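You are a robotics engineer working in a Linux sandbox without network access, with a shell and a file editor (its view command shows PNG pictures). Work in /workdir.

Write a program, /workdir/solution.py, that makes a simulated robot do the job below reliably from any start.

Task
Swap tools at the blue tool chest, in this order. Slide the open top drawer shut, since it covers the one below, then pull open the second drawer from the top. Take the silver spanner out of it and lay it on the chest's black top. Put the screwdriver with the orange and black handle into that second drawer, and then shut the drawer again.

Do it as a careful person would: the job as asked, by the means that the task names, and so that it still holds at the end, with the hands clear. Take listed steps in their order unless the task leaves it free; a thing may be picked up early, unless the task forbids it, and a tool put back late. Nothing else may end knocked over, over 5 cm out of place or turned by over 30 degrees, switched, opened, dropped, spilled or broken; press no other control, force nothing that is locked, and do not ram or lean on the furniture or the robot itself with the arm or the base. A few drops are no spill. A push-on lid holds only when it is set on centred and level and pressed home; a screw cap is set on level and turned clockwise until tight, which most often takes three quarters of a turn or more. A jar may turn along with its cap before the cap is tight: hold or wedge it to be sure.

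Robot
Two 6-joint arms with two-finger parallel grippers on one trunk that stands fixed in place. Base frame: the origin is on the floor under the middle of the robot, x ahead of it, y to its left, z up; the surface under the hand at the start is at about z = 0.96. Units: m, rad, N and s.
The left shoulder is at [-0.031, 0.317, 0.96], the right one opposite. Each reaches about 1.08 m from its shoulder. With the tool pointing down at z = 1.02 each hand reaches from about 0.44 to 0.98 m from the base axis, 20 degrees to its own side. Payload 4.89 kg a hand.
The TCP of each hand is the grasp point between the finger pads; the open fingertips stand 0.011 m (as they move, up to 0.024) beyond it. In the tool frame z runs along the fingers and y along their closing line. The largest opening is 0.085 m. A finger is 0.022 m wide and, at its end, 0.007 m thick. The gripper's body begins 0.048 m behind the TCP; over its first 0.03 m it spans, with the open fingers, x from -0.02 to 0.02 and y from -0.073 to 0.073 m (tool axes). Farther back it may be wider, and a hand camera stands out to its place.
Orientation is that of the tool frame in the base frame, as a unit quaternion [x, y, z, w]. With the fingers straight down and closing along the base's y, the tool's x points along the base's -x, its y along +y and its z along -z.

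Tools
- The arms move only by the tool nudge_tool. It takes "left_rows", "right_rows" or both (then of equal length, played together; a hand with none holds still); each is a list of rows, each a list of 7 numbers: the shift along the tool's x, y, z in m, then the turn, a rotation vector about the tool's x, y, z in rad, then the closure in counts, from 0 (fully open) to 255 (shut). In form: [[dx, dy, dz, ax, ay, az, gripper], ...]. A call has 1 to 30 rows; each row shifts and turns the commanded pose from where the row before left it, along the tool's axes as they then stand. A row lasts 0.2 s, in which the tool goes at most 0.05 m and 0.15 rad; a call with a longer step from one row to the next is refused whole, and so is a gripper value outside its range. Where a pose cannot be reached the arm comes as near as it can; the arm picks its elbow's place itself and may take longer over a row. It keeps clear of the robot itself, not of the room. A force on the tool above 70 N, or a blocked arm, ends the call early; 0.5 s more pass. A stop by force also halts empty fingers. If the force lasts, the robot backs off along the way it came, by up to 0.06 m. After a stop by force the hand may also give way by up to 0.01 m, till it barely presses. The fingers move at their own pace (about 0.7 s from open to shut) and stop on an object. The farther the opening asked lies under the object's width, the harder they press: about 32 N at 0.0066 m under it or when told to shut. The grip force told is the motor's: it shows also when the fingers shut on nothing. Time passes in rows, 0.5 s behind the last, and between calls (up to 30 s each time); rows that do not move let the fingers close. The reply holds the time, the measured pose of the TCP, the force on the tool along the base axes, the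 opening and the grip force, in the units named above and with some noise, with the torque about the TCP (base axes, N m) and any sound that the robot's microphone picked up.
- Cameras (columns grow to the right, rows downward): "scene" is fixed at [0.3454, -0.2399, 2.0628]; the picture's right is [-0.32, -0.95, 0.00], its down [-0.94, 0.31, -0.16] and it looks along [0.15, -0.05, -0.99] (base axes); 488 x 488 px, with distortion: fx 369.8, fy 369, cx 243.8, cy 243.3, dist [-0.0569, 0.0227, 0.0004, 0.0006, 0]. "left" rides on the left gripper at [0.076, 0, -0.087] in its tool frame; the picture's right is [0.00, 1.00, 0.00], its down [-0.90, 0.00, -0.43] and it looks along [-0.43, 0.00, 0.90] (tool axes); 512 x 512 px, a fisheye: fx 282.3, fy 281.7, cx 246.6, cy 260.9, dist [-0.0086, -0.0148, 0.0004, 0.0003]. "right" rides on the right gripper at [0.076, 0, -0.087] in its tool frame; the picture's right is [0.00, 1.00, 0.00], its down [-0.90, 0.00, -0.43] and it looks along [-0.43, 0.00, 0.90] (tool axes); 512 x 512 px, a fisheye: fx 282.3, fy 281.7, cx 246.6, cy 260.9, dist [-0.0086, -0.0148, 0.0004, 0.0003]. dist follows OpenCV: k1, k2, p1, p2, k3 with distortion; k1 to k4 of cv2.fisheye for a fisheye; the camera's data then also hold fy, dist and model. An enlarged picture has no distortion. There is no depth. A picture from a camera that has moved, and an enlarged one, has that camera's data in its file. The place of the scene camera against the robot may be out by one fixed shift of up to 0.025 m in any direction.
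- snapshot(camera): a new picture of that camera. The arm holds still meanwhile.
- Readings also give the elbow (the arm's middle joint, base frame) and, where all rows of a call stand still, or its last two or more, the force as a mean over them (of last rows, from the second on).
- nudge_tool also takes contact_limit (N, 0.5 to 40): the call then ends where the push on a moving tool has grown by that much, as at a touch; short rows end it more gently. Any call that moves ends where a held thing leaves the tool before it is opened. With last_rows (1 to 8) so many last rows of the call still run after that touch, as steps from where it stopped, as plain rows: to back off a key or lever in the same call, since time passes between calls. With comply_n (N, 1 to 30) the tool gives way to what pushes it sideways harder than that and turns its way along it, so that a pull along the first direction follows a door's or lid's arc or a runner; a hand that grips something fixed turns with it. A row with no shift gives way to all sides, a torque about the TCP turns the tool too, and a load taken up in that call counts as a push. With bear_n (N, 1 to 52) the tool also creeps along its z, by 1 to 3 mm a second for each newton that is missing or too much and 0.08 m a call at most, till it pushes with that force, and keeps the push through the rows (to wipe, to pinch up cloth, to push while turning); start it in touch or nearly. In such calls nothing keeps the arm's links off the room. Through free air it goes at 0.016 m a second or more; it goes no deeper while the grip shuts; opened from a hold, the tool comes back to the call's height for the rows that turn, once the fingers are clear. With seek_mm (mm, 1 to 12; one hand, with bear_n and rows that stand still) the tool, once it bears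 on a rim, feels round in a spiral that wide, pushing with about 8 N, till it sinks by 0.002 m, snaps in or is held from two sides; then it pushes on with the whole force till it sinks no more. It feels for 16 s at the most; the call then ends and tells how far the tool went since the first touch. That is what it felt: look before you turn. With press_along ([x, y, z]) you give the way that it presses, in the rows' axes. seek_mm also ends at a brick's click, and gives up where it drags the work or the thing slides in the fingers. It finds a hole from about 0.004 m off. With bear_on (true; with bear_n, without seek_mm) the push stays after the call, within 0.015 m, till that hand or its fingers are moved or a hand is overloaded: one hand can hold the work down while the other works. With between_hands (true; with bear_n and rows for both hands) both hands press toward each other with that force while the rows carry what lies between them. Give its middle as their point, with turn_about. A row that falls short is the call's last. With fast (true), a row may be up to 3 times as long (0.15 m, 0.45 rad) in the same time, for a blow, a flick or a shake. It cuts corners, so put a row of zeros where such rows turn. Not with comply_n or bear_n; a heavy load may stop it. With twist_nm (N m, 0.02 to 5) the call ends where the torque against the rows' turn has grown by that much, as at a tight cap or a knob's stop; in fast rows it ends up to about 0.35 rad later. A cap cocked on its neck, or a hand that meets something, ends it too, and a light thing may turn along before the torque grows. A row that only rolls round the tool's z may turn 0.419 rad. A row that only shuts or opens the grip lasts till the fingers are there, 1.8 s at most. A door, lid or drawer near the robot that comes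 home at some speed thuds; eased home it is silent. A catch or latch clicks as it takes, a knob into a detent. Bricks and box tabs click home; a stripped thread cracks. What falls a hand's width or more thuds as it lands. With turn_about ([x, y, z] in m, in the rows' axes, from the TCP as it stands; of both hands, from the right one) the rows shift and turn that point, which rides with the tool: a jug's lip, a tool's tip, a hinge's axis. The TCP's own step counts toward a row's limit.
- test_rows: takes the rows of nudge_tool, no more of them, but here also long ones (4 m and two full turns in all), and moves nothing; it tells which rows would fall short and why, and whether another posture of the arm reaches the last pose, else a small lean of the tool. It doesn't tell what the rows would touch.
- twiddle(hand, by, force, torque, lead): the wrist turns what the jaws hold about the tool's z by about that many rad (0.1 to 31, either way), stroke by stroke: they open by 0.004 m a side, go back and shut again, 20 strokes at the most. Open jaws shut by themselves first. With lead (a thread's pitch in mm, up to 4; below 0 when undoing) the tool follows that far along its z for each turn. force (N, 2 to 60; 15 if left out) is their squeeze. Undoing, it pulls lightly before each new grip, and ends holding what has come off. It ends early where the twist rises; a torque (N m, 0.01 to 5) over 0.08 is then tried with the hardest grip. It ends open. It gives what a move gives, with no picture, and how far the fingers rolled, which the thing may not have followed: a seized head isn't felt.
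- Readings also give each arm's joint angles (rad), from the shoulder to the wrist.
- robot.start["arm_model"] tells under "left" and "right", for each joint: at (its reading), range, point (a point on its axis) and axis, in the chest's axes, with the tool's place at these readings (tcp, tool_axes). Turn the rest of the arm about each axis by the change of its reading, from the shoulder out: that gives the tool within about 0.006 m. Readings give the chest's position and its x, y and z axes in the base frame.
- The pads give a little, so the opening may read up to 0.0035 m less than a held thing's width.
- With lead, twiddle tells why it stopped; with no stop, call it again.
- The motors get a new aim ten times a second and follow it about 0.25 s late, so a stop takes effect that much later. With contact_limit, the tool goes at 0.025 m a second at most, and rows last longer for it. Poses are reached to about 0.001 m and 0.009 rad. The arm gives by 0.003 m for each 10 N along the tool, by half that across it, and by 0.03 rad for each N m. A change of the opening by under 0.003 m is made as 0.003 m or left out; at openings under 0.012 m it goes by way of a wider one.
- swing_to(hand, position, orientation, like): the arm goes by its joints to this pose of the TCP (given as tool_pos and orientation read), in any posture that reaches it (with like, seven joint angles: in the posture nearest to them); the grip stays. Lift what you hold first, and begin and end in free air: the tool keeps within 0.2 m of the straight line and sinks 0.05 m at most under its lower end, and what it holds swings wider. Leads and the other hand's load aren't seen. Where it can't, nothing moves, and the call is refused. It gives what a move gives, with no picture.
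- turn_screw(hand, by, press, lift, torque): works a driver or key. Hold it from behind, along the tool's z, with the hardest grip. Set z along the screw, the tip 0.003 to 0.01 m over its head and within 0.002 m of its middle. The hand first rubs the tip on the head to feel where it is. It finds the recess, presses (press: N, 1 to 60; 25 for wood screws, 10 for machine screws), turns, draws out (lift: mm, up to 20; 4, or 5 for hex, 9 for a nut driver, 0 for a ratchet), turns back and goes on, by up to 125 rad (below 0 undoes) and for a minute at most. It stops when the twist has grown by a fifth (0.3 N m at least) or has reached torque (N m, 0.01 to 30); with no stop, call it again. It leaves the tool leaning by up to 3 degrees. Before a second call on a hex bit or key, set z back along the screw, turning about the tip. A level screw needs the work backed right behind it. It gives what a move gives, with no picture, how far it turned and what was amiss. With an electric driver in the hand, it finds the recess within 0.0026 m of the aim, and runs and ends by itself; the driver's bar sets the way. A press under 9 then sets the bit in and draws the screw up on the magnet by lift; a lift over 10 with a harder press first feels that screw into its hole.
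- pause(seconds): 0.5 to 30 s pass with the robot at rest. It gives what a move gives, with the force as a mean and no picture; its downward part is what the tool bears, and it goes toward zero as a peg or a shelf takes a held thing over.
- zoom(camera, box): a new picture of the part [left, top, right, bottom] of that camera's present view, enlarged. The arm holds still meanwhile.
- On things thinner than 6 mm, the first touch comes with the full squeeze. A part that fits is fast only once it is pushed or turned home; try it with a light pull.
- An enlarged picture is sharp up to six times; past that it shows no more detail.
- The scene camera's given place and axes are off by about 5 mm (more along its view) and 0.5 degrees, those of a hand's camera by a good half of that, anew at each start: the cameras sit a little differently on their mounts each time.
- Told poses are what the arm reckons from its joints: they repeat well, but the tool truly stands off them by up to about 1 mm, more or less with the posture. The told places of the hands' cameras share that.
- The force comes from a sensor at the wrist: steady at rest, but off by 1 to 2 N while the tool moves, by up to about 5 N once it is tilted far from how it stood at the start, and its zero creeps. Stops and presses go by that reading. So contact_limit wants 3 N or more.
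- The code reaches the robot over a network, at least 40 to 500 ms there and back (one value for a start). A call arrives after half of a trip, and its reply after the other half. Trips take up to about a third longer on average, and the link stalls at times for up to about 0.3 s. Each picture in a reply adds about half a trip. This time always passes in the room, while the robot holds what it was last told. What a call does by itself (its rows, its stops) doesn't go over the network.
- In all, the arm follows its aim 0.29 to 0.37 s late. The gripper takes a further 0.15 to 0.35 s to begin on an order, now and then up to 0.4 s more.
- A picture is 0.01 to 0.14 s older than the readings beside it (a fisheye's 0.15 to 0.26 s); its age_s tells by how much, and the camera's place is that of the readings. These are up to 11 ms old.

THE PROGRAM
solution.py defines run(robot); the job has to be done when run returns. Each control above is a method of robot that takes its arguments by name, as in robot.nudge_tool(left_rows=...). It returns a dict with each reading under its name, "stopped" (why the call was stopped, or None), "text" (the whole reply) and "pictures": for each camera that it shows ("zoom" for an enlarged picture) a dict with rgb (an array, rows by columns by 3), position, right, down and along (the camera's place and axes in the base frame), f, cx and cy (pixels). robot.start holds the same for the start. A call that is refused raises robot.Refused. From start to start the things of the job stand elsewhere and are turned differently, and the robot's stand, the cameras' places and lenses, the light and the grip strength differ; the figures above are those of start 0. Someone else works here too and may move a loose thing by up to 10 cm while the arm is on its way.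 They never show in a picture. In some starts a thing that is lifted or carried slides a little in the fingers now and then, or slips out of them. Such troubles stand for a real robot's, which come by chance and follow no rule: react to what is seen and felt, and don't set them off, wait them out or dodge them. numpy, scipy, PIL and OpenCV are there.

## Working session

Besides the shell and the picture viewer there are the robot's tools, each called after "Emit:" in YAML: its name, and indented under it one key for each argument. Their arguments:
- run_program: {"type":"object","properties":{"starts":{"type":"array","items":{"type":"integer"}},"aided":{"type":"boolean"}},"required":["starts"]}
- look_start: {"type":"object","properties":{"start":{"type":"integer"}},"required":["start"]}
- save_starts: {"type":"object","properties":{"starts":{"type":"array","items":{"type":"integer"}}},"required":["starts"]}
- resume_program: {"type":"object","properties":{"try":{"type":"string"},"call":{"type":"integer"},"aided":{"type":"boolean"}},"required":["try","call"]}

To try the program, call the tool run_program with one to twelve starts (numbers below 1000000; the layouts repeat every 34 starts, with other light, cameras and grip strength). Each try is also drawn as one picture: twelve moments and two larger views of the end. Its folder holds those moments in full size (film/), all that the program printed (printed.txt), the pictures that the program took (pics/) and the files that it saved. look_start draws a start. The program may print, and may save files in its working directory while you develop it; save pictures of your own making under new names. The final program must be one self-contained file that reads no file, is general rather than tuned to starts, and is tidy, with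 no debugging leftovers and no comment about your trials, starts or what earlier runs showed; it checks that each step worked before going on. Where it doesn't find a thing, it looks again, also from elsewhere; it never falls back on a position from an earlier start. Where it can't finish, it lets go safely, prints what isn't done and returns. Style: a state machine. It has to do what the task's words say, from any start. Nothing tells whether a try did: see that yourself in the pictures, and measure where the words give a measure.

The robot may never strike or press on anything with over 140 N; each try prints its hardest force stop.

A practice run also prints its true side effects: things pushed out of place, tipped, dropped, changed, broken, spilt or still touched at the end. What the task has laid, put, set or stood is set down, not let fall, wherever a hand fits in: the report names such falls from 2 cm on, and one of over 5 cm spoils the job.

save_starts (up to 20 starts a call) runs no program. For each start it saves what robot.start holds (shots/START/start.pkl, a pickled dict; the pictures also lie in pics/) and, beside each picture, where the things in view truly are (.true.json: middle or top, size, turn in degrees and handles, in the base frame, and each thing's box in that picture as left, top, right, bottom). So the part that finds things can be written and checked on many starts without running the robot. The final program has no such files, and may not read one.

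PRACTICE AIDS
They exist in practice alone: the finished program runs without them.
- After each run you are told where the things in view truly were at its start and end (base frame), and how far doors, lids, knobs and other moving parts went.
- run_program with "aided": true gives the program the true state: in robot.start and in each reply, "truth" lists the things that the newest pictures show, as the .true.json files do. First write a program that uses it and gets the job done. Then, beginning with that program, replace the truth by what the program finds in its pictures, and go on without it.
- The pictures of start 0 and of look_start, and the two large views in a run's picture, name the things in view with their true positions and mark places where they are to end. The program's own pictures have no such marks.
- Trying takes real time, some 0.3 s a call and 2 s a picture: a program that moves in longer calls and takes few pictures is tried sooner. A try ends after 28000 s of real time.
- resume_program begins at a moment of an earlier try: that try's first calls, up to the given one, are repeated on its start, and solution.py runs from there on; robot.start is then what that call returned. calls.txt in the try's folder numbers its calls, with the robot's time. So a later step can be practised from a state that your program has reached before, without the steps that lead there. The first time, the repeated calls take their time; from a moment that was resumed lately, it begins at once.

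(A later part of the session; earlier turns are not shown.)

```bash
cd /workdir; python3 -c "
import pickle, json, numpy as np
for s in range(40):
    d=pickle.load(open(f'shots/{s}/start.pkl','rb'))
    th={}
    for c in ['scene','left','right']:
        for t in json.load(open(f'shots/{s}/pics/000_{c}.true.json'))['things']: th[t['name']]=t
    print(s,'L',d['left_tool_pos'],'R',d['right_tool_pos'],'cam',d['pictures']['scene']['position'], d['chest position'])
    for n,t in th.items():
        print('    ',n,{k:v for k,v in t.items() if k not in('name','box','moves')})
"
python3 -c "
from PIL import Image, ImageDraw
for k in range(0,40,12):
    im=Image.new('RGB',(488*4,488*3))
    for i in range(12):
        if k+i>=40: break
        p=Image.open(f'/workdir/shots/{k+i}/pics/000_scene.png').convert('RGB'); ImageDraw.Draw(p).text((5,5),str(k+i),fill=(255,255,0))
        im.paste(p,((i%4)*488,(i//4)*488))
    im.save(f'/tmp/sheet{k}.png')
"
```

```text
0 L [0.3852, -0.0463, 1.2721] R [0.4443, -0.6657, 1.2128] cam [ 0.3454 -0.2399  2.0628] [-0.0001, -0.0001, 0.9599]
     top tool chest drawer {'centre': [0.53, -0.459, 0.872], 'handles': [[0.414, -0.344, 0.912]], 'axis': [-0.71, 0.71, 0.0], 'now': 0.12, 'shut_open': [0.0, 0.375]}
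     tool chest top {'top': [0.684, -0.614, 0.96], 'size': [0.656, 0.436], 'yaw': -135.0}
     cross screwdriver {'centre': [0.66, -0.687, 0.975], 'size': [0.204, 0.034, 0.031], 'yaw': 140.0, 'tilt': 0, 'foot_top_z': [0.96, 0.991], 'handles': [[0.703, -0.724, 0.975]]}
1 L [0.4312, 0.1966, 1.265] R [0.5194, -0.2107, 1.1911] cam [0.5082 0.1251 2.0681] [-0.0001, 0.0001, 0.9601]
     top tool chest drawer {'centre': [0.699, 0.05, 0.872], 'handles': [[0.536, 0.05, 0.912]], 'axis': [-1.0, 0.0, 0.0], 'now': 0.12, 'shut_open': [0.0, 0.375]}
     tool chest top {'top': [0.918, 0.05, 0.96], 'size': [0.656, 0.436], 'yaw': -90.0}
     cross screwdriver {'centre': [0.8, 0.14, 0.975], 'size': [0.204, 0.034, 0.031], 'yaw': 50.0, 'tilt': 0, 'foot_top_z': [0.96, 0.991], 'handles': [[0.764, 0.097, 0.975]]}
     vice jaw {'centre': [0.532, -0.58, 0.95], 'axis': [-1.0, 0.0, 0.0], 'now': -0.0, 'shut_open': [0.0, 0.08]}
2 L [0.6005, 0.3322, 1.1454] R [0.5453, -0.1309, 1.1318] cam [ 0.6    -0.1023  2.0206] [-0.0, -0.0, 0.96]
     top tool chest drawer {'centre': [0.749, 0.05, 0.872], 'handles': [[0.586, 0.05, 0.912]], 'axis': [-1.0, 0.0, 0.0], 'now': 0.12, 'shut_open': [0.0, 0.375]}
     tool chest top {'top': [0.968, 0.05, 0.96], 'size': [0.656, 0.436], 'yaw': -90.0}
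     cross screwdriver {'centre': [0.934, 0.029, 0.975], 'size': [0.204, 0.034, 0.031], 'yaw': 90.0, 'tilt': 0, 'foot_top_z': [0.96, 0.991], 'handles': [[0.934, -0.027, 0.975]]}
     flat screwdriver {'centre': [0.756, -0.085, 0.867], 'size': [0.214, 0.034, 0.031], 'yaw': -90.0, 'tilt': 0, 'foot_top_z': [0.852, 0.883], 'handles': [[0.756, -0.025, 0.867]]}
3 L [0.4427, 0.1692, 1.2308] R [0.5176, -0.2135, 1.2183] cam [0.2127 0.0423 1.9967] [-0.0001, 0.0001, 0.9598]
     top tool chest drawer {'centre': [0.699, 0.0, 0.872], 'handles': [[0.536, 0.0, 0.912]], 'axis': [-1.0, 0.0, 0.0], 'now': 0.12, 'shut_open': [0.0, 0.375]}
     tool chest top {'top': [0.918, 0.0, 0.96], 'size': [0.656, 0.436], 'yaw': -90.0}
     cross screwdriver {'centre': [0.799, 0.013, 0.975], 'size': [0.204, 0.034, 0.031], 'yaw': -173.0, 'tilt': 0, 'foot_top_z': [0.96, 0.991], 'handles': [[0.855, 0.02, 0.975]]}
     flat screwdriver {'centre': [0.709, -0.135, 0.867], 'size': [0.214, 0.034, 0.031], 'yaw': -90.0, 'tilt': 0, 'foot_top_z': [0.852, 0.883], 'handles': [[0.709, -0.075, 0.867]]}
4 L [0.442, 0.1722, 1.2161] R [0.4287, -0.2013, 1.252] cam [0.3038 0.012  2.0477] [-0.0001, -0.0001, 0.96]
     top tool chest drawer {'centre': [0.699, 0.0, 0.872], 'handles': [[0.536, 0.0, 0.912]], 'axis': [-1.0, 0.0, 0.0], 'now': 0.12, 'shut_open': [0.0, 0.375]}
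     tool chest top {'top': [0.918, 0.0, 0.96], 'size': [0.656, 0.436], 'yaw': -90.0}
     cross screwdriver {'centre': [0.935, -0.064, 0.975], 'size': [0.204, 0.034, 0.031], 'yaw': -126.0, 'tilt': 0, 'foot_top_z': [0.96, 0.991], 'handles': [[0.968, -0.018, 0.975]]}
5 L [0.4719, 0.3028, 1.202] R [0.4555, -0.1305, 1.2126] cam [ 0.4066 -0.0539  2.0079] [0.0001, 0.0001, 0.9601]
     top tool chest drawer {'centre': [0.699, 0.1, 0.872], 'handles': [[0.536, 0.1, 0.912]], 'axis': [-1.0, 0.0, 0.0], 'now': 0.12, 'shut_open': [0.0, 0.375]}
     tool chest top {'top': [0.918, 0.1, 0.96], 'size': [0.656, 0.436], 'yaw': -90.0}
     cross screwdriver {'centre': [0.92, 0.088, 0.975], 'size': [0.204, 0.034, 0.031], 'yaw': 141.0, 'tilt': 0, 'foot_top_z': [0.96, 0.991], 'handles': [[0.964, 0.052, 0.975]]}
6 L [0.493, 0.2665, 1.177] R [0.577, -0.2543, 1.1823] cam [0.3071 0.3284 1.991 ] [-0.0, 0.0001, 0.9601]
     top tool chest drawer {'centre': [0.749, 0.1, 0.872], 'handles': [[0.586, 0.1, 0.912]], 'axis': [-1.0, 0.0, 0.0], 'now': 0.12, 'shut_open': [0.0, 0.375]}
     second tool chest drawer {'centre': [0.869, 0.1, 0.779], 'handles': [[0.706, 0.1, 0.819]], 'axis': [-1.0, 0.0, 0.0], 'now': 0.0, 'shut_open': [0.0, 0.375]}
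     tool chest top {'top': [0.968, 0.1, 0.96], 'size': [0.656, 0.436], 'yaw': -90.0}
     cross screwdriver {'centre': [1.042, -0.067, 0.975], 'size': [0.204, 0.034, 0.031], 'yaw': 48.0, 'tilt': 0, 'foot_top_z': [0.96, 0.991], 'handles': [[1.004, -0.11, 0.975]]}
     vice jaw {'centre': [0.582, -0.53, 0.95], 'axis': [-1.0, 0.0, 0.0], 'now': -0.0, 'shut_open': [0.0, 0.08]}
     vice screw bar {'centre': [0.508, -0.53, 0.926], 'handles': [[0.506, -0.53, 0.926]], 'axis': [-1.0, 0.0, 0.0], 'pivot': [0.524, -0.53, 0.926], 'now': -0.0, 'shut_open': [0.0, 200.0]}
     flat screwdriver {'centre': [0.774, -0.035, 0.867], 'size': [0.214, 0.034, 0.031], 'yaw': -90.0, 'tilt': 0, 'foot_top_z': [0.852, 0.883], 'handles': [[0.774, 0.025, 0.867]]}
7 L [0.5041, 0.2454, 1.1771] R [0.3723, -0.1101, 1.2598] cam [0.3888 0.2913 2.0091] [-0.0, 0.0, 0.9601]
     top tool chest drawer {'centre': [0.749, 0.05, 0.872], 'handles': [[0.586, 0.05, 0.912]], 'axis': [-1.0, 0.0, 0.0], 'now': 0.12, 'shut_open': [0.0, 0.375]}
     tool chest top {'top': [0.968, 0.05, 0.96], 'size': [0.656, 0.436], 'yaw': -90.0}
     cross screwdriver {'centre': [0.916, 0.137, 0.975], 'size': [0.204, 0.034, 0.031], 'yaw': -10.0, 'tilt': 0, 'foot_top_z': [0.96, 0.991], 'handles': [[0.86, 0.146, 0.975]]}
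8 L [0.472, 0.3031, 1.184] R [0.4557, -0.1313, 1.1798] cam [ 0.5506 -0.083   2.0231] [-0.0001, 0.0003, 0.9599]
     top tool chest drawer {'centre': [0.699, 0.05, 0.872], 'handles': [[0.536, 0.05, 0.912]], 'axis': [-1.0, 0.0, 0.0], 'now': 0.12, 'shut_open': [0.0, 0.375]}
     tool chest top {'top': [0.918, 0.05, 0.96], 'size': [0.656, 0.436], 'yaw': -90.0}
     cross screwdriver {'centre': [0.86, 0.046, 0.975], 'size': [0.204, 0.034, 0.031], 'yaw': -170.0, 'tilt': 0, 'foot_top_z': [0.96, 0.991], 'handles': [[0.916, 0.056, 0.975]]}
9 L [0.5834, 0.3002, 1.1704] R [0.4479, -0.1584, 1.2148] cam [0.1805 0.0382 2.0033] [0.0002, 0.0, 0.9601]
     top tool chest drawer {'centre': [0.699, 0.05, 0.872], 'handles': [[0.536, 0.05, 0.912]], 'axis': [-1.0, 0.0, 0.0], 'now': 0.12, 'shut_open': [0.0, 0.375]}
     tool chest top {'top': [0.918, 0.05, 0.96], 'size': [0.656, 0.436], 'yaw': -90.0}
     cross screwdriver {'centre': [0.937, -0.002, 0.975], 'size': [0.204, 0.034, 0.031], 'yaw': 49.0, 'tilt': 0, 'foot_top_z': [0.96, 0.991], 'handles': [[0.9, -0.045, 0.975]]}
10 L [0.5268, 0.1914, 1.1694] R [0.5094, -0.2327, 1.1917] cam [0.3061 0.1169 2.0024] [-0.0001, 0.0002, 0.9601]
     top tool chest drawer {'centre': [0.699, 0.0, 0.872], 'handles': [[0.536, 0.0, 0.912]], 'axis': [-1.0, 0.0, 0.0], 'now': 0.12, 'shut_open': [0.0, 0.375]}
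     tool chest top {'top': [0.918, 0.0, 0.96], 'size': [0.656, 0.436], 'yaw': -90.0}
     cross screwdriver {'centre': [0.897, 0.128, 0.975], 'size': [0.204, 0.034, 0.031], 'yaw': 11.0, 'tilt': 0, 'foot_top_z': [0.96, 0.991], 'handles': [[0.842, 0.117, 0.975]]}
11 L [0.4264, 0.2075, 1.2404] R [0.3681, -0.125, 1.2535] cam [0.4979 0.09   2.0842] [-0.0001, -0.0001, 0.9599]
     top tool chest drawer {'centre': [0.699, 0.05, 0.872], 'handles': [[0.536, 0.05, 0.912]], 'axis': [-1.0, 0.0, 0.0], 'now': 0.12, 'shut_open': [0.0, 0.375]}
     tool chest top {'top': [0.918, 0.05, 0.96], 'size': [0.656, 0.436], 'yaw': -90.0}
     cross screwdriver {'centre': [0.966, 0.077, 0.975], 'size': [0.204, 0.034, 0.031], 'yaw': -112.0, 'tilt': 0, 'foot_top_z': [0.96, 0.991], 'handles': [[0.987, 0.129, 0.975]]}
12 L [0.5049, 0.2434, 1.1776] R [0.4522, -0.1444, 1.2183] cam [ 0.3782 -0.0965  2.0165] [-0.0001, -0.0001, 0.9599]
     top tool chest drawer {'centre': [0.699, 0.05, 0.872], 'handles': [[0.536, 0.05, 0.912]], 'axis': [-1.0, 0.0, 0.0], 'now': 0.12, 'shut_open': [0.0, 0.375]}
     tool chest top {'top': [0.918, 0.05, 0.96], 'size': [0.656, 0.436], 'yaw': -90.0}
     cross screwdriver {'centre': [0.763, 0.02, 0.975], 'size': [0.204, 0.034, 0.031], 'yaw': 98.0, 'tilt': 0, 'foot_top_z': [0.96, 0.991], 'handles': [[0.771, -0.036, 0.975]]}
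13 L [0.5683, 0.4309, 1.1823] R [0.4662, -0.0855, 1.1728] cam [0.287  0.0021 1.9768] [0.0, -0.0001, 0.9599]
     top tool chest drawer {'centre': [0.699, 0.1, 0.872], 'handles': [[0.536, 0.1, 0.912]], 'axis': [-1.0, 0.0, 0.0], 'now': 0.12, 'shut_open': [0.0, 0.375]}
     second tool chest drawer {'centre': [0.819, 0.1, 0.779], 'handles': [[0.656, 0.1, 0.819]], 'axis': [-1.0, 0.0, 0.0], 'now': 0.0, 'shut_open': [0.0, 0.375]}
     tool chest top {'top': [0.918, 0.1, 0.96], 'size': [0.656, 0.436], 'yaw': -90.0}
     cross screwdriver {'centre': [0.899, 0.113, 0.975], 'size': [0.204, 0.034, 0.031], 'yaw': -115.0, 'tilt': 0, 'foot_top_z': [0.96, 0.991], 'handles': [[0.923, 0.164, 0.975]]}
14 L [0.4473, 0.3384, 1.2241] R [0.4657, -0.0919, 1.1898] cam [ 0.4743 -0.076   2.0396] [0.0001, -0.0001, 0.96]
     top tool chest drawer {'centre': [0.749, 0.1, 0.872], 'handles': [[0.586, 0.1, 0.912]], 'axis': [-1.0, 0.0, 0.0], 'now': 0.12, 'shut_open': [0.0, 0.375]}
     tool chest top {'top': [0.968, 0.1, 0.96], 'size': [0.656, 0.436], 'yaw': -90.0}
     cross screwdriver {'centre': [0.861, 0.181, 0.975], 'size': [0.204, 0.034, 0.031], 'yaw': -89.0, 'tilt': 0, 'foot_top_z': [0.96, 0.991], 'handles': [[0.86, 0.237, 0.975]]}
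15 L [0.4905, 0.2709, 1.1718] R [0.5385, -0.1558, 1.1731] cam [0.4518 0.1157 2.0386] [0.0001, 0.0001, 0.9602]
     top tool chest drawer {'centre': [0.699, 0.05, 0.872], 'handles': [[0.536, 0.05, 0.912]], 'axis': [-1.0, 0.0, 0.0], 'now': 0.12, 'shut_open': [0.0, 0.375]}
     tool chest top {'top': [0.918, 0.05, 0.96], 'size': [0.656, 0.436], 'yaw': -90.0}
     cross screwdriver {'centre': [0.931, -0.116, 0.975], 'size': [0.204, 0.034, 0.031], 'yaw': 138.0, 'tilt': 0, 'foot_top_z': [0.96, 0.991], 'handles': [[0.973, -0.154, 0.975]]}
16 L [0.4851, 0.2812, 1.2214] R [0.3791, -0.082, 1.2723] cam [0.4216 0.3058 2.0339] [0.0, 0.0, 0.9601]
     top tool chest drawer {'centre': [0.749, 0.1, 0.872], 'handles': [[0.586, 0.1, 0.912]], 'axis': [-1.0, 0.0, 0.0], 'now': 0.12, 'shut_open': [0.0, 0.375]}
     tool chest top {'top': [0.968, 0.1, 0.96], 'size': [0.656, 0.436], 'yaw': -90.0}
     cross screwdriver {'centre': [0.867, 0.017, 0.975], 'size': [0.204, 0.034, 0.031], 'yaw': -34.0, 'tilt': 0, 'foot_top_z': [0.96, 0.991], 'handles': [[0.82, 0.048, 0.975]]}
17 L [0.4386, 0.1797, 1.2564] R [0.5224, -0.2031, 1.1877] cam [0.3798 0.0502 2.0447] [-0.0001, -0.0002, 0.96]
     top tool chest drawer {'centre': [0.699, 0.0, 0.872], 'handles': [[0.536, 0.0, 0.912]], 'axis': [-1.0, 0.0, 0.0], 'now': 0.12, 'shut_open': [0.0, 0.375]}
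     tool chest top {'top': [0.918, 0.0, 0.96], 'size': [0.656, 0.436], 'yaw': -90.0}
     cross screwdriver {'centre': [0.8, 0.082, 0.975], 'size': [0.204, 0.034, 0.031], 'yaw': 170.0, 'tilt': 0, 'foot_top_z': [0.96, 0.991], 'handles': [[0.856, 0.072, 0.975]]}
     flat screwdriver {'centre': [0.691, -0.135, 0.867], 'size': [0.214, 0.034, 0.031], 'yaw': -90.0, 'tilt': 0, 'foot_top_z': [0.852, 0.883], 'handles': [[0.691, -0.075, 0.867]]}
18 L [0.479, 0.2901, 1.2578] R [0.3815, -0.0696, 1.2212] cam [0.2928 0.3534 1.9928] [-0.0, -0.0, 0.9601]
     top tool chest drawer {'centre': [0.699, 0.1, 0.872], 'handles': [[0.536, 0.1, 0.912]], 'axis': [-1.0, 0.0, 0.0], 'now': 0.12, 'shut_open': [0.0, 0.375]}
     tool chest top {'top': [0.918, 0.1, 0.96], 'size': [0.656, 0.436], 'yaw': -90.0}
     cross screwdriver {'centre': [0.791, 0.119, 0.975], 'size': [0.204, 0.034, 0.031], 'yaw': 28.0, 'tilt': 0, 'foot_top_z': [0.96, 0.991], 'handles': [[0.741, 0.093, 0.975]]}
19 L [0.4982, 0.2565, 1.1916] R [0.4599, -0.1199, 1.1936] cam [0.213  0.0363 1.9764] [0.0001, -0.0001, 0.9601]
     top tool chest drawer {'centre': [0.699, 0.05, 0.872], 'handles': [[0.536, 0.05, 0.912]], 'axis': [-1.0, 0.0, 0.0], 'now': 0.12, 'shut_open': [0.0, 0.375]}
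     tool chest top {'top': [0.918, 0.05, 0.96], 'size': [0.656, 0.436], 'yaw': -90.0}
     cross screwdriver {'centre': [0.786, 0.079, 0.975], 'size': [0.204, 0.034, 0.031], 'yaw': 108.0, 'tilt': 0, 'foot_top_z': [0.96, 0.991], 'handles': [[0.803, 0.025, 0.975]]}
     flat screwdriver {'centre': [0.712, -0.085, 0.867], 'size': [0.214, 0.034, 0.031], 'yaw': -90.0, 'tilt': 0, 'foot_top_z': [0.852, 0.883], 'handles': [[0.712, -0.025, 0.867]]}
20 L [0.524, 0.2002, 1.1803] R [0.4923, -0.268, 1.2068] cam [0.3037 0.056  2.0231] [-0.0002, -0.0, 0.9597]
     top tool chest drawer {'centre': [0.699, -0.05, 0.872], 'handles': [[0.536, -0.05, 0.912]], 'axis': [-1.0, 0.0, 0.0], 'now': 0.12, 'shut_open': [0.0, 0.375]}
     tool chest top {'top': [0.918, -0.05, 0.96], 'size': [0.656, 0.436], 'yaw': -90.0}
     cross screwdriver {'centre': [0.855, -0.107, 0.975], 'size': [0.204, 0.034, 0.031], 'yaw': 4.0, 'tilt': 0, 'foot_top_z': [0.96, 0.991], 'handles': [[0.799, -0.111, 0.975]]}
21 L [0.4698, 0.3062, 1.2622] R [0.4563, -0.1295, 1.1862] cam [ 0.3529 -0.1346  2.0149] [0.0002, 0.0001, 0.9599]
     top tool chest drawer {'centre': [0.699, 0.1, 0.872], 'handles': [[0.536, 0.1, 0.912]], 'axis': [-1.0, 0.0, 0.0], 'now': 0.12, 'shut_open': [0.0, 0.375]}
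     tool chest top {'top': [0.918, 0.1, 0.96], 'size': [0.656, 0.436], 'yaw': -90.0}
     cross screwdriver {'centre': [0.946, 0.172, 0.975], 'size': [0.204, 0.034, 0.031], 'yaw': 35.0, 'tilt': 0, 'foot_top_z': [0.96, 0.991], 'handles': [[0.9, 0.14, 0.975]]}
     flat screwdriver {'centre': [0.706, -0.035, 0.867], 'size': [0.214, 0.034, 0.031], 'yaw': -90.0, 'tilt': 0, 'foot_top_z': [0.852, 0.883], 'handles': [[0.706, 0.025, 0.867]]}
22 L [0.4694, 0.3056, 1.1925] R [0.382, -0.0684, 1.2305] cam [0.4381 0.1614 2.0741] [0.0, 0.0, 0.96]
     top tool chest drawer {'centre': [0.699, 0.1, 0.872], 'handles': [[0.536, 0.1, 0.912]], 'axis': [-1.0, 0.0, 0.0], 'now': 0.12, 'shut_open': [0.0, 0.375]}
     tool chest top {'top': [0.918, 0.1, 0.96], 'size': [0.656, 0.436], 'yaw': -90.0}
     cross screwdriver {'centre': [0.837, 0.103, 0.975], 'size': [0.204, 0.034, 0.031], 'yaw': -164.0, 'tilt': 0, 'foot_top_z': [0.96, 0.991], 'handles': [[0.891, 0.119, 0.975]]}
23 L [0.5074, 0.2379, 1.1684] R [0.4393, -0.1791, 1.2353] cam [0.4811 0.0156 2.0648] [0.0001, 0.0, 0.9599]
     top tool chest drawer {'centre': [0.699, 0.05, 0.872], 'handles': [[0.536, 0.05, 0.912]], 'axis': [-1.0, 0.0, 0.0], 'now': 0.12, 'shut_open': [0.0, 0.375]}
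     tool chest top {'top': [0.918, 0.05, 0.96], 'size': [0.656, 0.436], 'yaw': -90.0}
     cross screwdriver {'centre': [0.832, -0.179, 0.975], 'size': [0.204, 0.034, 0.031], 'yaw': 89.0, 'tilt': 0, 'foot_top_z': [0.96, 0.991], 'handles': [[0.831, -0.235, 0.975]]}
24 L [0.4276, 0.2051, 1.2412] R [0.4492, -0.1529, 1.2242] cam [ 0.4726 -0.0836  2.0345] [0.0001, 0.0001, 0.9599]
     top tool chest drawer {'centre': [0.749, 0.05, 0.872], 'handles': [[0.586, 0.05, 0.912]], 'axis': [-1.0, 0.0, 0.0], 'now': 0.12, 'shut_open': [0.0, 0.375]}
     tool chest top {'top': [0.968, 0.05, 0.96], 'size': [0.656, 0.436], 'yaw': -90.0}
     cross screwdriver {'centre': [0.803, -0.05, 0.975], 'size': [0.204, 0.034, 0.031], 'yaw': -99.0, 'tilt': 0, 'foot_top_z': [0.96, 0.991], 'handles': [[0.811, 0.006, 0.975]]}
25 L [0.5753, 0.263, 1.1822] R [0.4341, -0.1919, 1.2683] cam [0.418  0.0604 2.0642] [-0.0001, 0.0, 0.9599]
     top tool chest drawer {'centre': [0.749, 0.05, 0.872], 'handles': [[0.586, 0.05, 0.912]], 'axis': [-1.0, 0.0, 0.0], 'now': 0.12, 'shut_open': [0.0, 0.375]}
     tool chest top {'top': [0.968, 0.05, 0.96], 'size': [0.656, 0.436], 'yaw': -90.0}
     cross screwdriver {'centre': [0.874, 0.075, 0.975], 'size': [0.204, 0.034, 0.031], 'yaw': -20.0, 'tilt': 0, 'foot_top_z': [0.96, 0.991], 'handles': [[0.821, 0.094, 0.975]]}
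26 L [0.5039, 0.2442, 1.1728] R [0.4458, -0.1622, 1.2077] cam [0.4055 0.2561 1.9965] [0.0, -0.0001, 0.96]
     top tool chest drawer {'centre': [0.699, 0.05, 0.872], 'handles': [[0.536, 0.05, 0.912]], 'axis': [-1.0, 0.0, 0.0], 'now': 0.12, 'shut_open': [0.0, 0.375]}
     tool chest top {'top': [0.918, 0.05, 0.96], 'size': [0.656, 0.436], 'yaw': -90.0}
     cross screwdriver {'centre': [0.87, 0.063, 0.975], 'size': [0.204, 0.034, 0.031], 'yaw': 21.0, 'tilt': 0, 'foot_top_z': [0.96, 0.991], 'handles': [[0.817, 0.043, 0.975]]}
27 L [0.4916, 0.2687, 1.2156] R [0.4487, -0.154, 1.1979] cam [0.3467 0.2939 1.9802] [-0.0001, -0.0001, 0.9601]
     top tool chest drawer {'centre': [0.699, 0.05, 0.872], 'handles': [[0.536, 0.05, 0.912]], 'axis': [-1.0, 0.0, 0.0], 'now': 0.12, 'shut_open': [0.0, 0.375]}
     tool chest top {'top': [0.918, 0.05, 0.96], 'size': [0.656, 0.436], 'yaw': -90.0}
     cross screwdriver {'centre': [0.904, 0.085, 0.975], 'size': [0.204, 0.034, 0.031], 'yaw': 116.0, 'tilt': 0, 'foot_top_z': [0.96, 0.991], 'handles': [[0.929, 0.034, 0.975]]}
28 L [0.4816, 0.2868, 1.2593] R [0.3628, -0.1368, 1.2602] cam [ 0.5604 -0.0548  2.0837] [0.0001, -0.0002, 0.96]
     top tool chest drawer {'centre': [0.699, 0.05, 0.872], 'handles': [[0.536, 0.05, 0.912]], 'axis': [-1.0, 0.0, 0.0], 'now': 0.12, 'shut_open': [0.0, 0.375]}
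     tool chest top {'top': [0.918, 0.05, 0.96], 'size': [0.656, 0.436], 'yaw': -90.0}
     cross screwdriver {'centre': [0.816, 0.078, 0.975], 'size': [0.204, 0.034, 0.031], 'yaw': -165.0, 'tilt': 0, 'foot_top_z': [0.96, 0.991], 'handles': [[0.87, 0.093, 0.975]]}
29 L [0.4983, 0.2548, 1.223] R [0.4422, -0.1705, 1.2427] cam [0.2531 0.2144 1.9895] [-0.0001, -0.0001, 0.9599]
     top tool chest drawer {'centre': [0.699, 0.0, 0.872], 'handles': [[0.536, 0.0, 0.912]], 'axis': [-1.0, 0.0, 0.0], 'now': 0.12, 'shut_open': [0.0, 0.375]}
     tool chest top {'top': [0.918, 0.0, 0.96], 'size': [0.656, 0.436], 'yaw': -90.0}
     cross screwdriver {'centre': [0.989, -0.05, 0.975], 'size': [0.204, 0.034, 0.031], 'yaw': -6.0, 'tilt': 0, 'foot_top_z': [0.96, 0.991], 'handles': [[0.933, -0.045, 0.975]]}
30 L [0.4224, 0.2148, 1.2665] R [0.4416, -0.1708, 1.23] cam [ 0.3689 -0.2183  2.0137] [0.0, -0.0001, 0.96]
     top tool chest drawer {'centre': [0.749, 0.0, 0.872], 'handles': [[0.586, 0.0, 0.912]], 'axis': [-1.0, 0.0, 0.0], 'now': 0.12, 'shut_open': [0.0, 0.375]}
     tool chest top {'top': [0.968, 0.0, 0.96], 'size': [0.656, 0.436], 'yaw': -90.0}
     cross screwdriver {'centre': [0.959, 0.099, 0.975], 'size': [0.204, 0.034, 0.031], 'yaw': -40.0, 'tilt': 0, 'foot_top_z': [0.96, 0.991], 'handles': [[0.915, 0.135, 0.975]]}
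31 L [0.4227, 0.2157, 1.2546] R [0.5155, -0.2208, 1.2132] cam [0.1822 0.0263 1.9811] [-0.0001, -0.0001, 0.9598]
     top tool chest drawer {'centre': [0.699, 0.05, 0.872], 'handles': [[0.536, 0.05, 0.912]], 'axis': [-1.0, 0.0, 0.0], 'now': 0.12, 'shut_open': [0.0, 0.375]}
     tool chest top {'top': [0.918, 0.05, 0.96], 'size': [0.656, 0.436], 'yaw': -90.0}
     cross screwdriver {'centre': [0.86, -0.225, 0.975], 'size': [0.204, 0.034, 0.031], 'yaw': -7.0, 'tilt': 0, 'foot_top_z': [0.96, 0.991], 'handles': [[0.804, -0.219, 0.975]]}
     vice jaw {'centre': [0.532, -0.58, 0.95], 'axis': [-1.0, 0.0, 0.0], 'now': -0.0, 'shut_open': [0.0, 0.08]}
32 L [0.4747, 0.2979, 1.1921] R [0.545, -0.1307, 1.1386] cam [0.2816 0.058  1.9804] [0.0, 0.0002, 0.96]
     top tool chest drawer {'centre': [0.699, 0.1, 0.872], 'handles': [[0.536, 0.1, 0.912]], 'axis': [-1.0, 0.0, 0.0], 'now': 0.12, 'shut_open': [0.0, 0.375]}
     tool chest top {'top': [0.918, 0.1, 0.96], 'size': [0.656, 0.436], 'yaw': -90.0}
     cross screwdriver {'centre': [0.912, 0.151, 0.975], 'size': [0.204, 0.034, 0.031], 'yaw': 111.0, 'tilt': 0, 'foot_top_z': [0.96, 0.991], 'handles': [[0.933, 0.098, 0.975]]}
     vice jaw {'centre': [0.533, -0.53, 0.95], 'axis': [-1.0, 0.0, 0.0], 'now': -0.0, 'shut_open': [0.0, 0.08]}
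33 L [0.4376, 0.1829, 1.2456] R [0.3705, -0.1164, 1.2434] cam [0.4968 0.0629 2.0564] [0.0001, 0.0002, 0.96]
     top tool chest drawer {'centre': [0.699, 0.05, 0.872], 'handles': [[0.536, 0.05, 0.912]], 'axis': [-1.0, 0.0, 0.0], 'now': 0.12, 'shut_open': [0.0, 0.375]}
     tool chest top {'top': [0.918, 0.05, 0.96], 'size': [0.656, 0.436], 'yaw': -90.0}
     cross screwdriver {'centre': [0.955, 0.007, 0.975], 'size': [0.204, 0.034, 0.031], 'yaw': -133.0, 'tilt': 0, 'foot_top_z': [0.96, 0.991], 'handles': [[0.994, 0.048, 0.975]]}
34 L [0.3833, -0.0598, 1.1976] R [0.4993, -0.6209, 1.2019] cam [ 0.2242 -0.1703  2.0001] [-0.0001, -0.0, 0.9599]
     top tool chest drawer {'centre': [0.53, -0.459, 0.872], 'handles': [[0.414, -0.344, 0.912]], 'axis': [-0.71, 0.71, 0.0], 'now': 0.12, 'shut_open': [0.0, 0.375]}
     tool chest top {'top': [0.684, -0.614, 0.96], 'size': [0.656, 0.436], 'yaw': -135.0}
     cross screwdriver {'centre': [0.66, -0.687, 0.975], 'size': [0.204, 0.034, 0.031], 'yaw': 139.0, 'tilt': 0, 'foot_top_z': [0.96, 0.991], 'handles': [[0.703, -0.724, 0.975]]}
35 L [0.4071, 0.2435, 1.2725] R [0.5392, -0.1538, 1.1675] cam [ 0.4545 -0.0087  2.0681] [-0.0001, -0.0001, 0.96]
     top tool chest drawer {'centre': [0.699, 0.05, 0.872], 'handles': [[0.536, 0.05, 0.912]], 'axis': [-1.0, 0.0, 0.0], 'now': 0.12, 'shut_open': [0.0, 0.375]}
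     tool chest top {'top': [0.918, 0.05, 0.96], 'size': [0.656, 0.436], 'yaw': -90.0}
     cross screwdriver {'centre': [0.8, 0.14, 0.975], 'size': [0.204, 0.034, 0.031], 'yaw': 50.0, 'tilt': 0, 'foot_top_z': [0.96, 0.991], 'handles': [[0.764, 0.097, 0.975]]}
36 L [0.5061, 0.2411, 1.1406] R [0.4571, -0.1267, 1.2182] cam [0.5159 0.2627 2.0123] [-0.0002, 0.0002, 0.9601]
     top tool chest drawer {'centre': [0.749, 0.05, 0.872], 'handles': [[0.586, 0.05, 0.912]], 'axis': [-1.0, 0.0, 0.0], 'now': 0.12, 'shut_open': [0.0, 0.375]}
     tool chest top {'top': [0.968, 0.05, 0.96], 'size': [0.656, 0.436], 'yaw': -90.0}
     cross screwdriver {'centre': [0.934, 0.029, 0.975], 'size': [0.204, 0.034, 0.031], 'yaw': 90.0, 'tilt': 0, 'foot_top_z': [0.96, 0.991], 'handles': [[0.934, -0.028, 0.975]]}
37 L [0.4444, 0.1645, 1.2553] R [0.4395, -0.1772, 1.2522] cam [0.1837 0.0545 1.9842] [-0.0002, -0.0, 0.96]
     top tool chest drawer {'centre': [0.699, 0.0, 0.872], 'handles': [[0.536, 0.0, 0.912]], 'axis': [-1.0, 0.0, 0.0], 'now': 0.12, 'shut_open': [0.0, 0.375]}
     tool chest top {'top': [0.918, 0.0, 0.96], 'size': [0.656, 0.436], 'yaw': -90.0}
     cross screwdriver {'centre': [0.799, 0.013, 0.975], 'size': [0.204, 0.034, 0.031], 'yaw': -173.0, 'tilt': 0, 'foot_top_z': [0.96, 0.991], 'handles': [[0.855, 0.02, 0.975]]}
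38 L [0.4416, 0.1734, 1.2464] R [0.5234, -0.2012, 1.1851] cam [0.3298 0.0182 2.055 ] [0.0, 0.0001, 0.9602]
     top tool chest drawer {'centre': [0.699, 0.0, 0.872], 'handles': [[0.536, 0.0, 0.912]], 'axis': [-1.0, 0.0, 0.0], 'now': 0.12, 'shut_open': [0.0, 0.375]}
     tool chest top {'top': [0.918, 0.0, 0.96], 'size': [0.656, 0.436], 'yaw': -90.0}
     cross screwdriver {'centre': [0.935, -0.064, 0.975], 'size': [0.204, 0.034, 0.031], 'yaw': -126.0, 'tilt': 0, 'foot_top_z': [0.96, 0.991], 'handles': [[0.968, -0.018, 0.975]]}
39 L [0.4814, 0.2863, 1.2034] R [0.4597, -0.1168, 1.1917] cam [0.1919 0.2727 2.3097] [-0.0, 0.0001, 0.9602]
     top tool chest drawer {'centre': [0.699, 0.1, 0.872], 'handles': [[0.536, 0.1, 0.912]], 'axis': [-1.0, 0.0, 0.0], 'now': 0.12, 'shut_open': [0.0, 0.375]}
     tool chest top {'top': [0.918, 0.1, 0.96], 'size': [0.656, 0.436], 'yaw': -90.0}
     cross screwdriver {'centre': [0.92, 0.088, 0.975], 'size': [0.204, 0.034, 0.031], 'yaw': 141.0, 'tilt': 0, 'foot_top_z': [0.96, 0.991], 'handles': [[0.964, 0.053, 0.975]]}
```

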